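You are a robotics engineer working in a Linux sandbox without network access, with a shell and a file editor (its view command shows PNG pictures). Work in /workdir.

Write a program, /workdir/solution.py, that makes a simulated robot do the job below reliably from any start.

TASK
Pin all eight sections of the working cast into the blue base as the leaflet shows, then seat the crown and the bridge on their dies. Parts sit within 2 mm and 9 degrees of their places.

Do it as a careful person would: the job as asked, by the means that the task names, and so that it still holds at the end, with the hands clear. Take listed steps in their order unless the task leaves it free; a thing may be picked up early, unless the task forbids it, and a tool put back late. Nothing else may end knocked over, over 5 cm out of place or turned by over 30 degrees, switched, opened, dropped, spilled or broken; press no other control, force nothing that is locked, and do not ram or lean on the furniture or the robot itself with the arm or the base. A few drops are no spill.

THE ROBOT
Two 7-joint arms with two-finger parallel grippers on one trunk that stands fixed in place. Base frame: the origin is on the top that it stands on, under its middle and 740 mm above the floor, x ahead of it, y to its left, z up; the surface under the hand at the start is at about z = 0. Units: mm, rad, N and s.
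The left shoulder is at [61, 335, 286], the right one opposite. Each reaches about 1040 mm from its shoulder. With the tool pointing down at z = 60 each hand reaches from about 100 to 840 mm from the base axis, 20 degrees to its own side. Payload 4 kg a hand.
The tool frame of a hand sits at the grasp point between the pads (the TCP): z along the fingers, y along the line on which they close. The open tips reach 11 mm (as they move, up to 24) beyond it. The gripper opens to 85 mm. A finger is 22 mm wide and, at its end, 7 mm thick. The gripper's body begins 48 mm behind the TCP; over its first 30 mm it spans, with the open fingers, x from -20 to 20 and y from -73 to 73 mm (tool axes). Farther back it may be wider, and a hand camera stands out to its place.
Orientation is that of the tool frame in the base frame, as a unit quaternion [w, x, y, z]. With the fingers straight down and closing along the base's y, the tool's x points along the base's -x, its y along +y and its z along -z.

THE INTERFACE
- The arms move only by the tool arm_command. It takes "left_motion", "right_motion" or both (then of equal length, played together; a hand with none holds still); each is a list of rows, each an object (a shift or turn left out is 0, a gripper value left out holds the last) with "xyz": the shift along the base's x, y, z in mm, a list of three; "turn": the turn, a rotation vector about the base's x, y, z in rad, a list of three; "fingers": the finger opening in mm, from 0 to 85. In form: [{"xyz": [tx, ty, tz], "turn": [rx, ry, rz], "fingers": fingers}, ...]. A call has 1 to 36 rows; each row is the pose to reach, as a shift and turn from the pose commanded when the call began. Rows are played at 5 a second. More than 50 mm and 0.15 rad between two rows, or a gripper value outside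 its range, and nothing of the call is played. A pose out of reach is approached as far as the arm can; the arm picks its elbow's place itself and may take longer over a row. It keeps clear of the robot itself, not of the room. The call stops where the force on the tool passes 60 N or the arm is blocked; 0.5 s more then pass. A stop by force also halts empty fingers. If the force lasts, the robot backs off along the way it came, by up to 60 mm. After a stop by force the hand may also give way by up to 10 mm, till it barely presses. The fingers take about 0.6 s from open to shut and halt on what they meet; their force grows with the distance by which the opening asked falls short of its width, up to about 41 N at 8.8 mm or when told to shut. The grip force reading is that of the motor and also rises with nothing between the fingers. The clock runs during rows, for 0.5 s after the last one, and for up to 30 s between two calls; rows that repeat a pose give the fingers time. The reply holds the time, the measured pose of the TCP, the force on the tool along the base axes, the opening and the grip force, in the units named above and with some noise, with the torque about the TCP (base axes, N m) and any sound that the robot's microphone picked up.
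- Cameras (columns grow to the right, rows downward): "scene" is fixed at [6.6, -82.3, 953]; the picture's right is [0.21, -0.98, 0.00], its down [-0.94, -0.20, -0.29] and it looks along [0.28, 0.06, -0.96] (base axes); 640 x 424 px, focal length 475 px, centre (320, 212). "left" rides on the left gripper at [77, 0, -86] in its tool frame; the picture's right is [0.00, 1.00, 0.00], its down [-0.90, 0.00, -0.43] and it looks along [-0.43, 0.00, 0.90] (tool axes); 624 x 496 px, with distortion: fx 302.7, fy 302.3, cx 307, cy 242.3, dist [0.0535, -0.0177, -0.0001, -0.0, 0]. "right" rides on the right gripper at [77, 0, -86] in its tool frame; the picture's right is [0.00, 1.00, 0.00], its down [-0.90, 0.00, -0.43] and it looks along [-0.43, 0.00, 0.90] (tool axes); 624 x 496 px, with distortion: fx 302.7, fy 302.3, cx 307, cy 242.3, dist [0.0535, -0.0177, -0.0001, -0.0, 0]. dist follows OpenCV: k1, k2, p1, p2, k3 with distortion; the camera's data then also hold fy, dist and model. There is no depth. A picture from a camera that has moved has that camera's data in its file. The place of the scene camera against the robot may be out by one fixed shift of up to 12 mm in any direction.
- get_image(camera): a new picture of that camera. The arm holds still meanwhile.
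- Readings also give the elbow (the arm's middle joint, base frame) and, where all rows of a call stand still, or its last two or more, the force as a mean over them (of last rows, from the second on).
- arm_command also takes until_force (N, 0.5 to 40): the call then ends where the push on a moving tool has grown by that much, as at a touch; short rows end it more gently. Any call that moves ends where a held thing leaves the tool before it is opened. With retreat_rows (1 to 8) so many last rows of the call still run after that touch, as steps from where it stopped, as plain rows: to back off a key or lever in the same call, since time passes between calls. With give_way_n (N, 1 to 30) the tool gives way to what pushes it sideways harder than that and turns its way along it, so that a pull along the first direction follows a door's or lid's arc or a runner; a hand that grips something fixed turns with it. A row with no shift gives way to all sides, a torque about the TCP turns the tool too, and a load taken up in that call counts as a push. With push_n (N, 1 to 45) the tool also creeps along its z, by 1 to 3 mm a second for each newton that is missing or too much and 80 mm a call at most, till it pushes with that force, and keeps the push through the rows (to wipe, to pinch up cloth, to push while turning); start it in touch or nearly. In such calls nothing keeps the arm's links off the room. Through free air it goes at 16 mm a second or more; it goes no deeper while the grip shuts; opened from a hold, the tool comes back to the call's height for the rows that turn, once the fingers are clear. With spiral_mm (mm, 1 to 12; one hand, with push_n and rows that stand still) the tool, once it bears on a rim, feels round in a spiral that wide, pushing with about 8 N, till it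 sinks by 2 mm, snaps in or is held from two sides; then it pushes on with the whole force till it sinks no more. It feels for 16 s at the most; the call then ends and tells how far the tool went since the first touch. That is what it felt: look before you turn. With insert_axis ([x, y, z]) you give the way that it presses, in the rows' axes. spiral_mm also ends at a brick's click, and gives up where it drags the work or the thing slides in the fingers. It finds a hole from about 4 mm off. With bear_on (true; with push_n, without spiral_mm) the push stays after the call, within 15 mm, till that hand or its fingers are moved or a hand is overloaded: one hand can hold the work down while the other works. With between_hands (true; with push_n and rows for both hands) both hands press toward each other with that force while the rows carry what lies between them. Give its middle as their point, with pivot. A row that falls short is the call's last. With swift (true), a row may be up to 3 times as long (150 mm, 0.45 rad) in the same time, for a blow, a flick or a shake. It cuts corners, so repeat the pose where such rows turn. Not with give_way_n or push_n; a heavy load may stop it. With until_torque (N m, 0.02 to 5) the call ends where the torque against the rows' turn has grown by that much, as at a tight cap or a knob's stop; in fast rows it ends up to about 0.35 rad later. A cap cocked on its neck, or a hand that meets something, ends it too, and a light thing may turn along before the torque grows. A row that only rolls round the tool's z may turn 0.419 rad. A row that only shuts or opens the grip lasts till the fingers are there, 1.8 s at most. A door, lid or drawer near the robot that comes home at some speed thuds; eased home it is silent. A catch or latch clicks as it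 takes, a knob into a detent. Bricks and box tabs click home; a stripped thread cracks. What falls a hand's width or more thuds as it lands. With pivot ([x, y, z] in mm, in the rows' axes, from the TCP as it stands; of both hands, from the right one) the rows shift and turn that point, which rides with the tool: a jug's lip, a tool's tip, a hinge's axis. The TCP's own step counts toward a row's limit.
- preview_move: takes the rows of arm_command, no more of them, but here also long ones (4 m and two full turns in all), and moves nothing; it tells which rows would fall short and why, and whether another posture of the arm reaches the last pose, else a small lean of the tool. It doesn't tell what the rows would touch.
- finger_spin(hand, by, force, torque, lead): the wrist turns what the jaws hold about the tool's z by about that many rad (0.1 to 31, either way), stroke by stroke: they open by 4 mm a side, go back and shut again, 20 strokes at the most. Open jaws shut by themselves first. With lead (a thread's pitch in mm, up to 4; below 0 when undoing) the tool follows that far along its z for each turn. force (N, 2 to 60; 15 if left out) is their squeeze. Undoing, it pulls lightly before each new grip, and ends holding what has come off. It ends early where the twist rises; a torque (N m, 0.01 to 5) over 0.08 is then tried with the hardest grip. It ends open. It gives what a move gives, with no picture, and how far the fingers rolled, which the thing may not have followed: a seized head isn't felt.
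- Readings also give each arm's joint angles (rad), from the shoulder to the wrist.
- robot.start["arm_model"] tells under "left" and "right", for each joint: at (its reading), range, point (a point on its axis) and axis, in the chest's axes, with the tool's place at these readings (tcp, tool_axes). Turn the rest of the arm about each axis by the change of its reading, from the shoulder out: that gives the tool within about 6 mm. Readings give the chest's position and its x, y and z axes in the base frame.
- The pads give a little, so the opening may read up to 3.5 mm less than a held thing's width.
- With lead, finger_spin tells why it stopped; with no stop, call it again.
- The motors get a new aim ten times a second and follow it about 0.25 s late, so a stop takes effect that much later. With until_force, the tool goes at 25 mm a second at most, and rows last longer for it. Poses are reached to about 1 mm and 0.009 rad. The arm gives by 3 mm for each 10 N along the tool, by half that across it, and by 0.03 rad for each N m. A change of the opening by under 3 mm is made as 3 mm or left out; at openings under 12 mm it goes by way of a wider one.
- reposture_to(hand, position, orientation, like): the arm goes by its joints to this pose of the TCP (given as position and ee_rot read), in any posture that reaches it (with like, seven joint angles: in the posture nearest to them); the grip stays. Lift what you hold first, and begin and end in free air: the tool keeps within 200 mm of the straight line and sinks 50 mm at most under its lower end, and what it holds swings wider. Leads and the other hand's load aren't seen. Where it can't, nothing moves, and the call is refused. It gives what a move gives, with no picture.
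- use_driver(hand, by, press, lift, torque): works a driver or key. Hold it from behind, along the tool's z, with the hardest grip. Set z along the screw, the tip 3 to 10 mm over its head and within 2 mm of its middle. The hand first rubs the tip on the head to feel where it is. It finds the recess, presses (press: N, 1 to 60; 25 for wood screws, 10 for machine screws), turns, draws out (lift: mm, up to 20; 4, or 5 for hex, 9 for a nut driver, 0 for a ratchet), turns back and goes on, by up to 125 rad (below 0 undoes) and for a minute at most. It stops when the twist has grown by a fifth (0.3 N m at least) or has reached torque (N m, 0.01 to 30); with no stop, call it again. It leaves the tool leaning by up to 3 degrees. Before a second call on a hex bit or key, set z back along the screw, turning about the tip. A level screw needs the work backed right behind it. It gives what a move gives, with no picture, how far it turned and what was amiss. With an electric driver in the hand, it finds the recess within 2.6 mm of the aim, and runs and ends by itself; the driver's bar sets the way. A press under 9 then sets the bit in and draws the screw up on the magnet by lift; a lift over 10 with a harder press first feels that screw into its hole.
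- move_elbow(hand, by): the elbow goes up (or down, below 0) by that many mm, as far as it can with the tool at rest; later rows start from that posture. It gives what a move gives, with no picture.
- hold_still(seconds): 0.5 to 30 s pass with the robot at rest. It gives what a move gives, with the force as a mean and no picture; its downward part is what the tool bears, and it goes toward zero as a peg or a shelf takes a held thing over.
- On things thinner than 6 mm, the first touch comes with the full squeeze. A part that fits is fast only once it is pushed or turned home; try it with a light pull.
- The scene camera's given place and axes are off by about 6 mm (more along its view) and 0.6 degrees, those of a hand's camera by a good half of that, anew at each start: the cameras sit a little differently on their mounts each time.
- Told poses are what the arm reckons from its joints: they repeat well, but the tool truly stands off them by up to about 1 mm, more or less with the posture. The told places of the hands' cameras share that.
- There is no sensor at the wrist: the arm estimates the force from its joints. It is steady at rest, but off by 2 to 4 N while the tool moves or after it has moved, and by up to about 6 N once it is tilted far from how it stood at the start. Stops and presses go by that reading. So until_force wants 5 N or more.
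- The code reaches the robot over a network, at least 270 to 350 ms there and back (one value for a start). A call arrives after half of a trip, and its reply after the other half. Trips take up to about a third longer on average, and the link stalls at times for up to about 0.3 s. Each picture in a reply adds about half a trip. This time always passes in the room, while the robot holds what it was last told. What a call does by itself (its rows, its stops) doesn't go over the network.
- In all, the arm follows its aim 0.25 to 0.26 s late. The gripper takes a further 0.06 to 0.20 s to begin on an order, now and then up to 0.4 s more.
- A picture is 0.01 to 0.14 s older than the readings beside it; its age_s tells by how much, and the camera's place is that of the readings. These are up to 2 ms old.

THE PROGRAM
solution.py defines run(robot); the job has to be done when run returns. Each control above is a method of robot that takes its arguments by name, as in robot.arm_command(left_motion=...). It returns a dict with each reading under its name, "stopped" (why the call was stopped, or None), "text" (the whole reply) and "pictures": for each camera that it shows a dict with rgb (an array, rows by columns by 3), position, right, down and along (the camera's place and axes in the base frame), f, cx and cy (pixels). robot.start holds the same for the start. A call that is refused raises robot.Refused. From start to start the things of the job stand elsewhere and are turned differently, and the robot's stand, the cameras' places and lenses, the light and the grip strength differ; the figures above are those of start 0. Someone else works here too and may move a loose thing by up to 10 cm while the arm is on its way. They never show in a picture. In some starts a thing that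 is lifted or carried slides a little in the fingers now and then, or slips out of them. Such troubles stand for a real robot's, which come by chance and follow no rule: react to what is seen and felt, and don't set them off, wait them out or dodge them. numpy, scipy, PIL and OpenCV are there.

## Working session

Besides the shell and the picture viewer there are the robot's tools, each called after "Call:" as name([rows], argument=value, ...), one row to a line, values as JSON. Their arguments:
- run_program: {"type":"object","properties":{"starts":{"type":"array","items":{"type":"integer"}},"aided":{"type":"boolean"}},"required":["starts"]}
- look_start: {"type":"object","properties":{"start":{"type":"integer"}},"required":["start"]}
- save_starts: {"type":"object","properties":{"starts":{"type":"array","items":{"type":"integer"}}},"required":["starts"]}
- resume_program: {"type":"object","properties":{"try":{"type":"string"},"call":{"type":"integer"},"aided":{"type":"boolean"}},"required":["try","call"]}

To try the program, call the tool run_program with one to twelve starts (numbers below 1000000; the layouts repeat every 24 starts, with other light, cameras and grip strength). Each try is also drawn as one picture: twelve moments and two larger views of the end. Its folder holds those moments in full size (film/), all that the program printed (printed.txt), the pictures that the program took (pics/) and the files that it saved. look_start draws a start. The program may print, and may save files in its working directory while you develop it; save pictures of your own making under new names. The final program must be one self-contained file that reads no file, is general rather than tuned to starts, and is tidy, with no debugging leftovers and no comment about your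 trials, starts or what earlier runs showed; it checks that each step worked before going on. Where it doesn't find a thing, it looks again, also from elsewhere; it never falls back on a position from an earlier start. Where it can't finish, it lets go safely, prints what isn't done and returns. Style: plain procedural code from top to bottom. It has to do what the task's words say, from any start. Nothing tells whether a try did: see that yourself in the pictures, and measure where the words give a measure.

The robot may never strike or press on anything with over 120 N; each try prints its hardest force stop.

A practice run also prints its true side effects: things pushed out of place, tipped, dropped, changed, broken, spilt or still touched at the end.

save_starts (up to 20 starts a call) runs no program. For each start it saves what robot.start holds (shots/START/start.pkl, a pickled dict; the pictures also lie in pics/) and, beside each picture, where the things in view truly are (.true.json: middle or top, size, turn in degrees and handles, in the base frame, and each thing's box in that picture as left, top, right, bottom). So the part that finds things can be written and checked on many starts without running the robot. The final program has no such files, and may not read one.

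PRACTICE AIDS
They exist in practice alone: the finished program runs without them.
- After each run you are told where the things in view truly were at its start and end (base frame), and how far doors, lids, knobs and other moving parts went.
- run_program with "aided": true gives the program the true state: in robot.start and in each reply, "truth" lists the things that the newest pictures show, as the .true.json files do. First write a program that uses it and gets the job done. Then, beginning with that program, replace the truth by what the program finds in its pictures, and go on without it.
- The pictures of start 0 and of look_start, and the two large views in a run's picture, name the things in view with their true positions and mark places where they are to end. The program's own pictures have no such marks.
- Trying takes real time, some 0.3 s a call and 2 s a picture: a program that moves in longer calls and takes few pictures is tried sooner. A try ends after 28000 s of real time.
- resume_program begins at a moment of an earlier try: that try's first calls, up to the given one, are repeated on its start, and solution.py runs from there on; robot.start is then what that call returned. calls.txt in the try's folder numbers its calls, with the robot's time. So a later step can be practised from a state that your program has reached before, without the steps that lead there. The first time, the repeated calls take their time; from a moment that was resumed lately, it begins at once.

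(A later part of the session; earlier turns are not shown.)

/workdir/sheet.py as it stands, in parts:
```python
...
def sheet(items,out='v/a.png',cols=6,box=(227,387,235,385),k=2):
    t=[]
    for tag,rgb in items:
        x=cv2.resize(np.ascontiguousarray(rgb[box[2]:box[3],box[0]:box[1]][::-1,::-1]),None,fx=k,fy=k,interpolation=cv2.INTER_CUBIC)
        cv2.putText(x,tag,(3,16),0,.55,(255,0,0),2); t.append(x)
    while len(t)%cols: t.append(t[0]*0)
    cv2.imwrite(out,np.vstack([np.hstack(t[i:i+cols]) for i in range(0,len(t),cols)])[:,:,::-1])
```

```bash
cd /workdir && ls && cat lib1.py && cat lib2.py
```

```text
ba0.py
ba1.py
ba2.py
ba3.py
base_fit.pkl
base_rect.pkl
dots0.pkl
e1.py
e2.py
e3.py
e4.py
e5.py
edge0.py
h0.py
h1.py
hviews.pkl
lib0.py
lib1.py
lib2.py
mont.py
pics
runs
sheet.py
shots
slots.py
solution.py
start0
v
vh.py
vh2.py
vis0.py
import numpy as np, pickle, cv2
from scipy.spatial.transform import Rotation as Rot
np.set_printoptions(precision=3,suppress=True,linewidth=170)
ST={}
def quatR(q): return Rot.from_quat([q[1],q[2],q[3],q[0]]).as_matrix()
def Rquat(R):
    q=Rot.from_matrix(R).as_quat(); return [float(q[3]),float(q[0]),float(q[1]),float(q[2])]
def pose(h): return np.array(ST['r'][h+'_position']),quatR(ST['r'][h+'_ee_rot'])
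def joints(h): return np.array(ST['r'][h+'_joint angles'])
def rot(v): return cv2.Rodrigues(np.array(v,float))[0]
def rvec(R): return Rot.from_matrix(R).as_rotvec()
def Rz(a): return rot([0,0,a])
def Ry(a): return rot([0,a,0])
def Rx(a): return rot([a,0,0])
DOWN=np.diag([-1.,1,-1])
def init(robot):
    ST['r']=robot.start; ST['robot']=robot
    if 'arm_model' in robot.start:
        ST['model']=robot.start['arm_model']; ST['chest']=np.array(robot.start['chest position'])
    else:
        d=pickle.load(open('/workdir/shots/0/start.pkl','rb')); ST['model']=d['arm_model']; ST['chest']=np.array(d['chest position'])
def fk(h,q):
    m=ST['model'][h]; R=np.eye(3); t=ST['chest'].copy(); P=[];A=[]
    for i in range(7):
        a=np.array(m['axis'][i]); a/=np.linalg.norm(a); p=np.array(m['point'][i])
        P.append(R@p+t); A.append(R@a)
        Q=rot(a*(q[i]-m['at'][i])); t=t+R@(p-Q@p); R=R@Q
    return R@np.array(m['tcp'])+t,R@np.array(m['tool_axes']).T,np.array(P),np.array(A)
def wrap(a): return (a+np.pi)%(2*np.pi)-np.pi
def ik(h,p,R,q3=0.):
    s=-1 if h=='left' else 1
    w=p-309.5*R[:,2]-np.array([60,-330*s,285.8])
    d=np.linalg.norm(w); c=(d*d-421**2-314.5**2)/(2*421*314.5)
    if abs(c)>0.995: return None
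    q4=np.arccos(c); q2=np.arccos(w[2]/d)-np.arctan2(314.5*np.sin(q4),421+314.5*c)
    q=np.array([s*np.arctan2(w[1],w[0]),q2,q3,q4,0,np.pi-q2-q4,0])
    R0=fk(h,q)[1]; D=R0.T@R; A=fk(h,q)[3]
    q[6]=np.arctan2(D[1,0]-D[0,1],D[0,0]+D[1,1])*np.sign(A[6]@R0[:,2])
    for it in range(40):
        p1,R1,P,A=fk(h,q)
        e=np.r_[(p-p1)/300,rvec(R@R1.T)]
        if np.linalg.norm(e)<1e-4: return wrap(q)
        J=np.vstack([np.cross(A,p1-P).T/300,A.T]); J[:,2]=0
        dq=J.T@np.linalg.solve(J@J.T+1e-4*np.eye(6),e)
        q=q+dq*min(1,0.5/np.abs(dq).max())
    return None
def margin(h,q):
    r=np.array(ST['model'][h]['range']); return min((q-r[:,0]).min(),(r[:,1]-q).min())
def show(tag,h,p,R):
    r=ST['r']; p1,R1=pose(h)
    extra=[l for l in r['text'].split('\n') if not l.startswith(('clock','left_','right_','chest','left joints','right joints'))]
    print(tag,h[0],np.round(p,1),'err',np.round(p1-p,1),np.round(rvec(R1@R.T),3),r['stopped'],'t',r['clock'],'F',r[h+'_force'],'gap',r[h+'_finger_gap'],r[h+'_grasp_force'],'q',np.round(joints(h),2),extra)
def go(h,p,R,f=None,step=40,hold=0,**kw):
    p0,R0=pose(h)
    d=np.array(p,float)-p0; rv=rvec(R@R0.T)
    n=int(max(1,np.ceil(np.linalg.norm(d)/step),np.ceil(np.linalg.norm(rv)/0.13)))
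    rows=[{'xyz':list(map(float,d*k/n)),'turn':list(map(float,rv*k/n))} for k in list(range(1,n+1))+[n]*hold]
    if f is not None:
        for r in rows: r['fingers']=f
    ST['r']=ST['robot'].arm_command(**{h+'_motion':rows},**kw)
    show('go',h,p,R)
    return ST['r']
def jump(h,p,R):
    p=np.array(p,float); q=ik(h,p,R)
    if q is None or margin(h,q)<0.02:
        print('no ik',h,p,q); return False
    try: ST['r']=ST['robot'].reposture_to(hand=h,position=list(map(float,p)),orientation=Rquat(R),like=list(map(float,q)))
    except ST['robot'].Refused as e:
        print('refused',e); return False
    show('jump',h,p,R); print('     wanted',np.round(q,2)); return True
CAM=np.array([77.,0,-86]); ALONG=np.array([-0.4305,0,0.9026])
def lookpose(target,dist,R):
    return np.array(target)-R@(CAM+ALONG*dist)
SH=[]
def snap(h,tag=''):
    r=ST['robot'].get_image(camera=h)
    SH.append((tag,h,r,ST['r'])); return r['pictures'][h]
def dump(): pickle.dump(SH,open('shots.pkl','wb'))
CMD={}
def cmd(h):
    if h not in CMD: CMD[h]=pose(h)
    return CMD[h]
def show(tag,h,p,R):
    r=ST['r']; p1,R1=pose(h)
    extra=[l for l in r['text'].split('\n') if not l.startswith(('clock','left_','right_','chest','left joints','right joints'))]
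    print(tag,h[0],np.round(p1,1),'err',np.round(p1-p,1),np.round(rvec(R1@R.T)*1000).astype(int),r['stopped'] or '','t',r['clock'],'F',r[h+'_force'],'gap',r[h+'_finger_gap'],r[h+'_grasp_force'],extra or '')
def go(h,p=None,R=None,f=None,step=40,hold=0,tag='go',**kw):
    p0,R0=cmd(h); p=p0 if p is None else np.array(p,float); R=R0 if R is None else R
    d=p-p0; rv=rvec(R@R0.T)
    n=int(max(1,np.ceil(np.linalg.norm(d)/step),np.ceil(np.linalg.norm(rv)/0.13)))
    rows=[{'xyz':list(map(float,d*k/n)),'turn':list(map(float,rv*k/n))} for k in list(range(1,n+1))+[n]*hold]
    if f is not None:
        for r in rows: r['fingers']=float(f)
    ST['r']=r=ST['robot'].arm_command(**{h+'_motion':rows},**kw)
    show(tag,h,p,R)
    CMD[h]=(p,R)
    if r['stopped'] or 'push_n' in kw or 'give_way_n' in kw or np.linalg.norm(pose(h)[0]-p)>3: CMD[h]=(pose(h)[0],R)
    return r
def jump(h,p,R):
    p=np.array(p,float); q=ik(h,p,R)
    if q is None or margin(h,q)<0.02:
        print('no ik',h,p,q); return False
    try: ST['r']=ST['robot'].reposture_to(hand=h,position=list(map(float,p)),orientation=Rquat(R),like=list(map(float,q)))
    except ST['robot'].Refused as e:
        print('refused',e); return False
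    CMD[h]=(p,R); show('jump',h,p,R); return True
def park(h):
    if abs(pose(h)[0][1])<400:
        go(h,cmd(h)[0]*[1,1,0]+[0,0,330]); jump(h,[380,450 if h=='left' else -450,330],DOWN)
HOLE=np.array([[-31.19,9.68,-176.5],[-30.1,-2.04,-169.8],[-27.61,-11.78,-161.2],[-19.38,-26.52,-140],[-13.17,-32.19,-124.4],[19.38,-26.52,-40],[24.27,-19.4,-27.7],[27.61,-11.78,-18.8],[30.1,-2.04,-10.2],[31.19,9.68,-3.5],[31.83,21.42,-3.1]])
HOLE[:,:2]-=0.15*np.c_[np.cos(np.radians(HOLE[:,2])),np.sin(np.radians(HOLE[:,2]))]
PARTS={'two':('hr',30,24,[9,10]),'molar':('hl',52,-24,[0]),'three':('hr',52,-24,[2,3]),'inc':('hl',0,-24,[4,5]),'green':('hl',-52,-24,[8]),'gap':('hr',0,-24,[7]),'blue':('hl',-30,24,[6]),'red':('hr',-30,24,[1]),'bridge':('hr',-52,-24,[6,8]),'crown':('hl',30,24,[1])}
def T(R,t):
    M=np.eye(4); M[:3,:3]=R; M[:3,3]=t; return M
def slot(n): return T(np.eye(3),[PARTS[n][1],PARTS[n][2],18])
def seat(n):
    H=HOLE[PARTS[n][3]]; d=H[-1]-H[0]
    yaw=np.arctan2(d[1],d[0]) if len(H)>1 else np.radians(H[0,2]+90)
    return T(Rz(yaw),[*H[:,:2].mean(0),5.5 if n in('bridge','crown') else 0])
W0={'hr':T(Rz(np.radians(-80.13)),[278.1,-245,0]),'hl':T(Rz(np.radians(-96.9)),[213,129,0]),'base':T(Rz(np.radians(-90)),[253.46,-100.1,62])}
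def grip(x,y,ztip,flip,tilt=0):
    R=Ry(tilt)@Rz(np.pi*flip)@DOWN
    return T(R,np.array([x,y,ztip])-R[:,2]*23.7)
def mv(h,M,dz=0,**kw): return go(h,M[:3,3]+[0,0,dz],M[:3,:3],**kw)
def travel(h,M,z=170):
    p=M[:3,3]*[1,1,0]+[0,0,z]; R=M[:3,:3]
    if cmd(h)[0][2]<z-10: go(h,cmd(h)[0]*[1,1,0]+[0,0,z])
    return jump(h,p,R)
```

```bash
cd /workdir && cat e4.py e5.py vis0.py edge0.py
```

```text
def run(robot):
    init(robot)
    park('left'); park('right')
    h='left'
    B=W0['base']@grip(0,-5,0,0)
    travel(h,B,200); mv(h,B,15,f=0,hold=3); snap(h,'closed')
    for k in range(3): go(h,tag='zero')
    for k in range(3): go(h,cmd(h)[0]+[0.3,0,0],tag='small')
    for k in range(3): go(h,cmd(h)[0]+[0,0,-2],tag='down')
    mv(h,B,-8,until_force=6,step=2,tag='touch')
    ST['r']=robot.hold_still(seconds=0.5); show('still',h,*cmd(h))
    for k in range(5): go(h,cmd(h)[0]+[0,0,-1],hold=2,tag='press')
    mv(h,B,40)
    for n,h,y,zt in(('two','left',0,4),('molar','left',0,4),('three','left',-1,4),('inc','right',-6,4)):
        print('=====',n)
        park('left' if h=='right' else 'right')
        best=None
        for flip in(0,1):
            G=grip(0,y,zt,flip); A=W0[PARTS[n][0]]@slot(n)@G; B=W0['base']@seat(n)@G
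            qs=[ik(h,M[:3,3],M[:3,:3]) for M in(A,B)]
            m=min(-9 if q is None else margin(h,q) for q in qs); sc=min(m,.15)-0.01*(A[0,0]+B[0,0])
            print(flip,m,sc)
            if best is None or sc>best[0]: best=(sc,A,B)
        sc,A,B=best
        travel(h,A); mv(h,A,45,f=34,hold=2); snap(h,n+' pre')
        mv(h,A,step=15,hold=1); snap(h,n+' around')
        go(h,f=0,tag='shut'); snap(h,n+' gripped')
        for dz in(2,5): mv(h,A,dz,hold=2,tag='pull')
        mv(h,A,60,step=15); snap(h,n+' lifted')
        travel(h,B); mv(h,B,35); snap(h,n+' over')
        mv(h,B,12,step=10,hold=1); snap(h,n+' hover')
        mv(h,B,-4,until_force=8,step=2,tag='insert'); print('   height',pose(h)[0][2]-B[2,3])
        go(h,push_n=15,hold=8,tag='push'); print('   height',pose(h)[0][2]-B[2,3]); snap(h,n+' in')
        go(h,f=26,tag='open'); mv(h,B,45,step=15); snap(h,n+' after')
        dump()
def plan(n,h,x,y,zt,tilt=0):
    best=None
    for flip in(0,1):
        G=grip(x,y,zt,flip,tilt); A=W0[PARTS[n][0]]@slot(n)@G; B=W0['base']@seat(n)@G
        qs=[ik(h,M[:3,3],M[:3,:3]) for M in(A,B)]
        m=min(-9 if q is None else margin(h,q) for q in qs); sc=min(m,.15)-0.01*(A[0,0]+B[0,0])
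        if best is None or sc>best[0]: best=(sc,A,B)
    return best[1:]
def run(robot):
    init(robot)
    park('left'); park('right')
    h='left'
    for n,zt,w in(('molar',4,15),('green',3,15),('blue',14.5,8),('crown',11.5,11),('red',14.5,10),('gap',5,15),('bridge',11.5,11)):
        print('=====',n)
        A,B=plan(n,h,0,0,zt)
        travel(h,A); mv(h,A,45,f=26,hold=2)
        mv(h,A,step=15,hold=1,tag='at'); snap(h,n+' around')
        go(h,f=w+2,tag='near %g'%(w+2))
        for k in range(5):
            f=max(w-1.2-3.05*k,0); r=go(h,f=f,tag='shut %g'%f)
            r2=ST['r']=robot.hold_still(seconds=0.5); print('    ',r2[h+'_finger_gap'],r2[h+'_grasp_force'],'crash' in r2['text'])
            if k==0: snap(h,n+' gripped')
            if 'crash' in r['text']+r2['text'] or f==0: break
        snap(h,n+' hard')
        go(h,f=26,tag='open'); mv(h,A,60,step=15)
    dump()
from lib1 import *
from scipy.optimize import least_squares
def camR(p): 
    R=np.array([p['right'],p['down'],p['along']]).T
    u,s,v=np.linalg.svd(R); return u@v
def corrected(p,c):
    R=camR(p); return R@rot(c[3:6]),np.array(p['position'])+R@c[:3]
def proj(p,c,X):
    R,t=corrected(p,c); Y=(np.atleast_2d(X)-t)@R; x=Y[:,:2]/Y[:,2:]
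    if 'dist' in p:
        k=p['dist']; r2=(x**2).sum(1)[:,None]; 
        xy=x[:,0]*x[:,1]
        x=x*(1+k[0]*r2+k[1]*r2**2)+np.c_[2*k[2]*xy+k[3]*(r2[:,0]+2*x[:,0]**2),k[2]*(r2[:,0]+2*x[:,1]**2)+2*k[3]*xy]
    s=1+(c[6] if len(c)>6 else 0)
    return x*[p['f']*s,p.get('fy',p['f'])*s]+[p['cx'],p['cy']]
def rectify(p,c,R,t,x0,x1,y0,y1,k,z=0,img=None):
    xs=np.arange(x0,x1,1/k); ys=np.arange(y1,y0,-1/k); X,Y=np.meshgrid(xs,ys)
    uv=proj(p,c,np.c_[X.ravel(),Y.ravel(),X.ravel()*0+z]@R.T+t).astype(np.float32).reshape(*X.shape,2)
    return cv2.remap(p['rgb'] if img is None else img,uv[...,0],uv[...,1],cv2.INTER_CUBIC)
from vis0 import *
def hull2(uv):
    i=cv2.convexHull(uv.astype(np.float32),returnPoints=False)[:,0]
    a=uv[i]; d=np.roll(a,-1,0)-a; L=np.linalg.norm(d,axis=1)+1e-9
    n=np.c_[d[:,1],-d[:,0]]/L[:,None]
    return i,a,n,L
def outside(h,P):
    i,a,n,L=h; k=L>1e-3
    return (P@n[k].T-(a[k]*n[k]).sum(1)).max(1)
def outline(p,c,pieces,others=(),step=1.5,gap=2.0):
    """returns (piece, i, j, t), 2d points, normals"""
    H=[hull2(proj(p,c,X)) for X in pieces]; O=[hull2(proj(p,c,X)) for X in others]
    out=[];off=0
    for k,(i,a,n,L) in enumerate(H):
        cum=np.r_[0,np.cumsum(L)]; s=np.arange(step/2,cum[-1],step); e=np.searchsorted(cum,s)-1; t=(s-cum[e])/L[e]
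        e2=(e+1)%len(i); P=a[e]+(a[e2]-a[e])*t[:,None]; ok=np.ones(len(P),bool)
        for m,h in enumerate(H):
            if m!=k: ok&=(outside(h,P+n[e]*0.4)>0)&(outside(h,P+n[e]*gap)>0)
        for h in O: ok&=outside(h,P)>gap
        out.append(np.c_[e*0+k,i[e]+off,i[e2]+off,t,n[e]][ok]); off+=len(pieces[k])
    out=np.vstack(out)
    return out[:,0].astype(int),out[:,1].astype(int),out[:,2].astype(int),out[:,3:4],out[:,4:]
def find_edges(img,P,N,W,reach):
    if len(P)==0: return np.zeros(0),np.zeros(0)
    s=np.arange(-reach-1.5,reach+1.51,0.25)
    Q=(P[:,None]+N[:,None]*s[:,None]).astype(np.float32)
    f=(cv2.remap(img,Q[...,0],Q[...,1],cv2.INTER_CUBIC,borderMode=cv2.BORDER_REPLICATE)*W[:,None]).sum(2)
    g=f[:,:-6]-f[:,6:]; s=s[3:-3]
    k=np.clip((g*np.exp(-0.5*(s/(1.2*reach))**2)).argmax(1),1,len(s)-2); r=np.arange(len(P))
    peak=g[r,k]; w=np.clip(g-0.6*peak[:,None],0,None)*(np.abs(s-s[k][:,None])<=1.5)
    d=(w*s).sum(1)/(w.sum(1)+1e-9)
    inside=(P[:,0]>3)&(P[:,1]>3)&(P[:,0]<img.shape[1]-4)&(P[:,1]<img.shape[0]-4)
    return d,peak*(np.abs(d)<=reach)*inside
def plate(hx=71,hy=42,r=6,z0=0,z1=16):
    a=np.radians(np.arange(0,91,22.5)); q=np.c_[hx-r+r*np.cos(a),hy-r+r*np.sin(a)]
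    q=np.vstack([q*s for s in([1,1],[-1,1],[1,-1],[-1,-1])])
    return np.vstack([np.c_[q,q[:,0]*0+z] for z in(z0,z1)])
def box(c,s): return np.array([[i,j,k] for i in(-.5,.5) for j in(-.5,.5) for k in(-.5,.5)])*s+c
def draw(p,c,pieces,k=3,col=(255,0,255),im=None):
    if im is None: im=cv2.resize(p['rgb'],None,fx=k,fy=k,interpolation=cv2.INTER_CUBIC)
    m,i,j,t,N=outline(p,c,pieces,step=0.8,gap=0.4); X=np.vstack(pieces); P=proj(p,c,X[i]*(1-t)+X[j]*t)
    for x,y in np.round((P+.5)*k-.5).astype(int):
        if 0<=x<im.shape[1] and 0<=y<im.shape[0]: im[y,x]=col
    return im
```

View /workdir/start0/pics/000_scene.png

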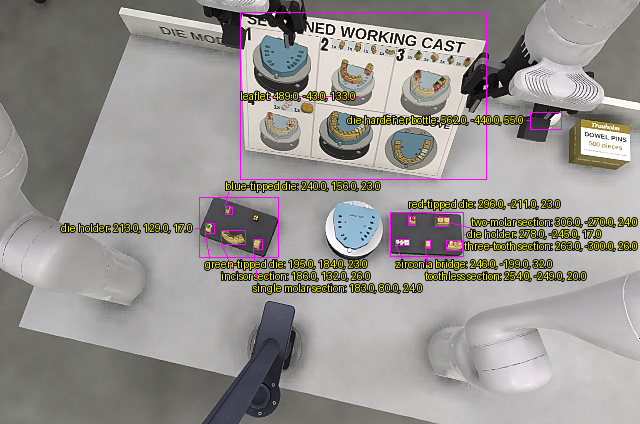

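```bash
cd /workdir && ls -t v | head -50; cat sheet.py e3.py vh.py; ls runs runs/008_start0 runs/008_start0/pics | head -80
```

```text
a.png
b.png
c.png
scenes3.png
scenes2.png
scenes1.png
scenes0.png
import pickle,cv2,numpy as np,sys
def sheet(items,out='v/a.png',cols=6,box=(227,387,235,385),k=2):
    t=[]
    for tag,rgb in items:
        x=cv2.resize(np.ascontiguousarray(rgb[box[2]:box[3],box[0]:box[1]][::-1,::-1]),None,fx=k,fy=k,interpolation=cv2.INTER_CUBIC)
        cv2.putText(x,tag,(3,16),0,.55,(255,0,0),2); t.append(x)
    while len(t)%cols: t.append(t[0]*0)
    cv2.imwrite(out,np.vstack([np.hstack(t[i:i+cols]) for i in range(0,len(t),cols)])[:,:,::-1])
def spheres(h,p,R,gap=85):
    g=gap/2+5
    S=np.array([[0,g,8,13],[0,-g,8,13],[0,g+6,-25,17],[0,-g-6,-25,17],[0,50,-62,26],[0,-50,-62,26],[0,0,-100,42],[-45,0,-105,28],[82,0,-98,26],[65,0,-160,38],[0,0,-160,46],[0,0,-230,50],[0,0,-310,60]],float)
    return S[:,:3]@R.T+p,S[:,3]
def clear(h,p,R):
    X,r=spheres(h,p,R); T={t['name']+str(i):t for i,t in enumerate(ST['truth'])}
    d=[X[:,2]-r]
    for t in ST['truth']:
        Y=(X-np.array(t['centre'])*[1,1,0])@Rz(np.radians(t['yaw']))
        if t['name']=='leaflet':
            d.append(np.max([-(Y[:,1]+96)*0.89+Y[:,2]*0.454,np.abs(Y[:,0])-210,Y[:,2]-265],0)-r)
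        if t['name']=='die holder':
            d.append(np.max([np.abs(Y[:,0])-71,np.abs(Y[:,1])-42,Y[:,2]-44],0)-r)
    d.append(np.maximum(np.linalg.norm(X[:,:2]-ST['base'][:2],axis=1)-56,X[:,2]-63)-r)
    return np.min(d)
def preview(h,p,R):
    p0,R0=pose(h)
    return ST['robot'].preview_move(**{h+'_motion':[{'xyz':list(map(float,p-p0)),'turn':list(map(float,rvec(R@R0.T)))}]})
def run(robot):
    init(robot); ST['truth']=robot.start['truth']; ST['base']=np.array([256,-100,62.])
    jump('left',[380,450,330],DOWN)
    h='right'
    for yaw in (1.57,0,-1.57):
        R=Rz(yaw)@DOWN
        if jump(h,[200,0,200],R):
            go(h,[200,0,90],R,f=30)
            for x in (130,110,100,90,80):
                r=preview(h,np.array([x,0,35.]),R); print(yaw,x,r)
            go(h,[200,0,200],R,f=85)
    for tag,c,yaw0 in(('hr',np.array([278,-245,28.]),-80),('hl',np.array([213,129,28.]),-97)):
        done=set()
        for h in ('right','left') if tag=='hr' else ('left','right'):
            o='left' if h=='right' else 'right'
            if abs(pose(o)[0][1])<400:
                go(o,pose(o)[0]*[1,1,0]+[0,0,300],pose(o)[1])
                jump(o,[380,450 if o=='left' else -450,330],DOWN)
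            for k in range(12):
                if k in done: continue
                for tilt in(-0.75,-0.6):
                    R=Rz(np.radians(yaw0+30*k))@Ry(tilt)@DOWN
                    p=lookpose(c+[0,0,0],165,R); q=ik(h,p,R); up=p+[0,0,110]; q2=ik(h,up,R)
                    if q is None or q2 is None or min(margin(h,q),margin(h,q2))<0.03: continue
                    if min(clear(h,p,R),clear(h,up,R))<2: print('not clear',tag,k,tilt,clear(h,p,R)); continue
                    if not jump(h,up,R): continue
                    go(h,p,R,hold=2); snap(h,tag); go(h,up,R); done.add(k); break
        print(tag,done)
    dump()
from edge0 import *
S=pickle.load(open('runs/006_start0/shots.pkl','rb'))+pickle.load(open('runs/007_start0/shots.pkl','rb'))
C=pickle.load(open('base_fit.pkl','rb'))[1]
PARTS={'hl':[([-52,-24,28],[13,16,24]),([0,-27,30],[50,23,28]),([52,-24,28],[13,16,26]),([-30,24,28],[10,16,24]),([30,24,26],[12,12,20])],
'hr':[([-51,-24,27],[29,14,22]),([0,-24,25],[9,16,18]),([52,-24,30],[29,17,28]),([-30,24,28],[13,16,24]),([30,24,29],[24,16,26])]}
OUT={}
for tag,t,yaw in(('hr',[278,-245],-80),('hl',[213,129],-97)):
    V=[(h,r['pictures'][h]) for g,h,r,m in S if g==tag and not(g=='hr' and r['pictures'][h]['along'][1]<-0.75)]; n=len(V)
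    x=np.r_[t,np.radians(yaw),71,42,6,16,0,np.zeros(6*n)]
    def W(x,X): return X@Rz(x[2]).T+[x[0],x[1],0]
    for reach in(4,3,2,2):
        OB=[]
        for k,(h,p) in enumerate(V):
            c=C[h]+x[8+6*k:14+6*k]; X=W(x,plate(*x[3:6],x[7],x[6]))
            stand=np.vstack([np.c_[256+56*np.cos(a),-100+56*np.sin(a),z] for a in np.arange(0,6.28,.3) for z in(0,63)])
            oth=[W(x,box(*b)) for b in PARTS[tag]]
            if (((stand-p['position'])@p['along']).min()>5): oth.append(stand)
            m,i,j,t_,N=outline(p,c,[X],oth,step=3); P=proj(p,c,X[i]*(1-t_)+X[j]*t_)
            d,s=find_edges(p['rgb'].astype(np.float32),P,N,np.tile([-1/3]*3,(len(P),1)),reach); ok=s>15
            OB.append((i[ok],j[ok],t_[ok],N[ok],(P+N*d[:,None])[ok]))
        def res(x):
            X=W(x,plate(*x[3:6],x[7],x[6])); r=[]
            for k,(h,p) in enumerate(V):
                i,j,t_,N,Q=OB[k]; r.append(((proj(p,C[h]+x[8+6*k:14+6*k],X[i]*(1-t_)+X[j]*t_)-Q)*N).sum(1)/0.4)
            return np.concatenate(r+[(x[8:].reshape(n,6)/[.4,.4,.4,.001,.001,.001]).ravel()])
        o=least_squares(res,x,loss='cauchy',x_scale='jac',max_nfev=8); x=o.x
    print(tag,x[:8],np.degrees(x[2]),np.median(np.abs(o.fun))*.4,x[8:].reshape(n,6).std(0))
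    # views expressed in the holder frame
    L=[]
    for k,(h,p) in enumerate(V):
        R,t=corrected(p,C[h]+x[8+6*k:14+6*k]); Q=Rz(x[2]).T; q=dict(p); R=Q@R
        q.update(position=Q@(t-[x[0],x[1],0]),right=R[:,0],down=R[:,1],along=R[:,2]); 
        stand=np.vstack([np.c_[256+56*np.cos(a),-100+56*np.sin(a),z] for a in np.arange(0,6.28,.3) for z in(30,63)])
        
        L.append(q)
    OUT[tag]=L
pickle.dump(OUT,open('hviews.pkl','wb'))
runs:
002_start1
004_start0
005_start0
006_start0
007_start0
008_start0
009_start0

runs/008_start0:
calls.txt
film
film.png
pics
printed.txt
shots.pkl
solution.py

runs/008_start0/pics:
000_left.json
000_left.png
000_right.json
000_right.png
000_scene.json
000_scene.png
010_left.json
010_left.png
036_left.json
036_left.png
038_left.json
038_left.png
040_left.json
040_left.png
045_left.json
045_left.png
051_left.json
051_left.png
053_left.json
053_left.png
057_left.json
057_left.png
061_left.json
061_left.png
066_left.json
066_left.png
068_left.json
068_left.png
070_left.json
070_left.png
075_left.json
075_left.png
080_left.json
080_left.png
083_left.json
083_left.png
086_left.json
086_left.png
090_left.json
090_left.png
095_left.json
095_left.png
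097_left.json
097_left.png
099_left.json
099_left.png
104_left.json
104_left.png
109_left.json
109_left.png
111_left.json
111_left.png
115_left.json
115_left.png
118_left.json
118_left.png
125_right.json
125_right.png
127_right.json
127_right.png
129_right.json
```

```bash
cd /workdir && python -c "
from sheet import *
S=pickle.load(open('runs/008_start0/shots.pkl','rb'))
print([(i,s[0]) for i,s in enumerate(S)])
sheet([(s[0],s[2]['pictures'][s[1]]['rgb']) for s in S[1:]],cols=8,box=(237,377,215,385),k=1.7)
S=pickle.load(open('runs/009_start0/shots.pkl','rb'))
print([(i,s[0]) for i,s in enumerate(S)])
sheet([(s[0],s[2]['pictures'][s[1]]['rgb']) for s in S],out='v/b.png',cols=7,box=(237,377,215,385),k=1.7)
"
```

```text
[(0, 'closed'), (1, 'two pre'), (2, 'two around'), (3, 'two gripped'), (4, 'two lifted'), (5, 'two over'), (6, 'two hover'), (7, 'two in'), (8, 'two after'), (9, 'molar pre'), (10, 'molar around'), (11, 'molar gripped'), (12, 'molar lifted'), (13, 'molar over'), (14, 'molar hover'), (15, 'molar in'), (16, 'molar after'), (17, 'three pre'), (18, 'three around'), (19, 'three gripped'), (20, 'three lifted'), (21, 'three over'), (22, 'three hover'), (23, 'three in'), (24, 'three after'), (25, 'inc pre'), (26, 'inc around'), (27, 'inc gripped'), (28, 'inc lifted'), (29, 'inc over'), (30, 'inc hover'), (31, 'inc in'), (32, 'inc after')]
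[(0, 'molar around'), (1, 'molar gripped'), (2, 'molar hard'), (3, 'green around'), (4, 'green gripped'), (5, 'green hard'), (6, 'blue around'), (7, 'blue gripped'), (8, 'blue hard'), (9, 'crown around'), (10, 'crown gripped'), (11, 'crown hard'), (12, 'red around'), (13, 'red gripped'), (14, 'red hard'), (15, 'gap around'), (16, 'gap gripped'), (17, 'gap hard'), (18, 'bridge around'), (19, 'bridge gripped'), (20, 'bridge hard')]
```

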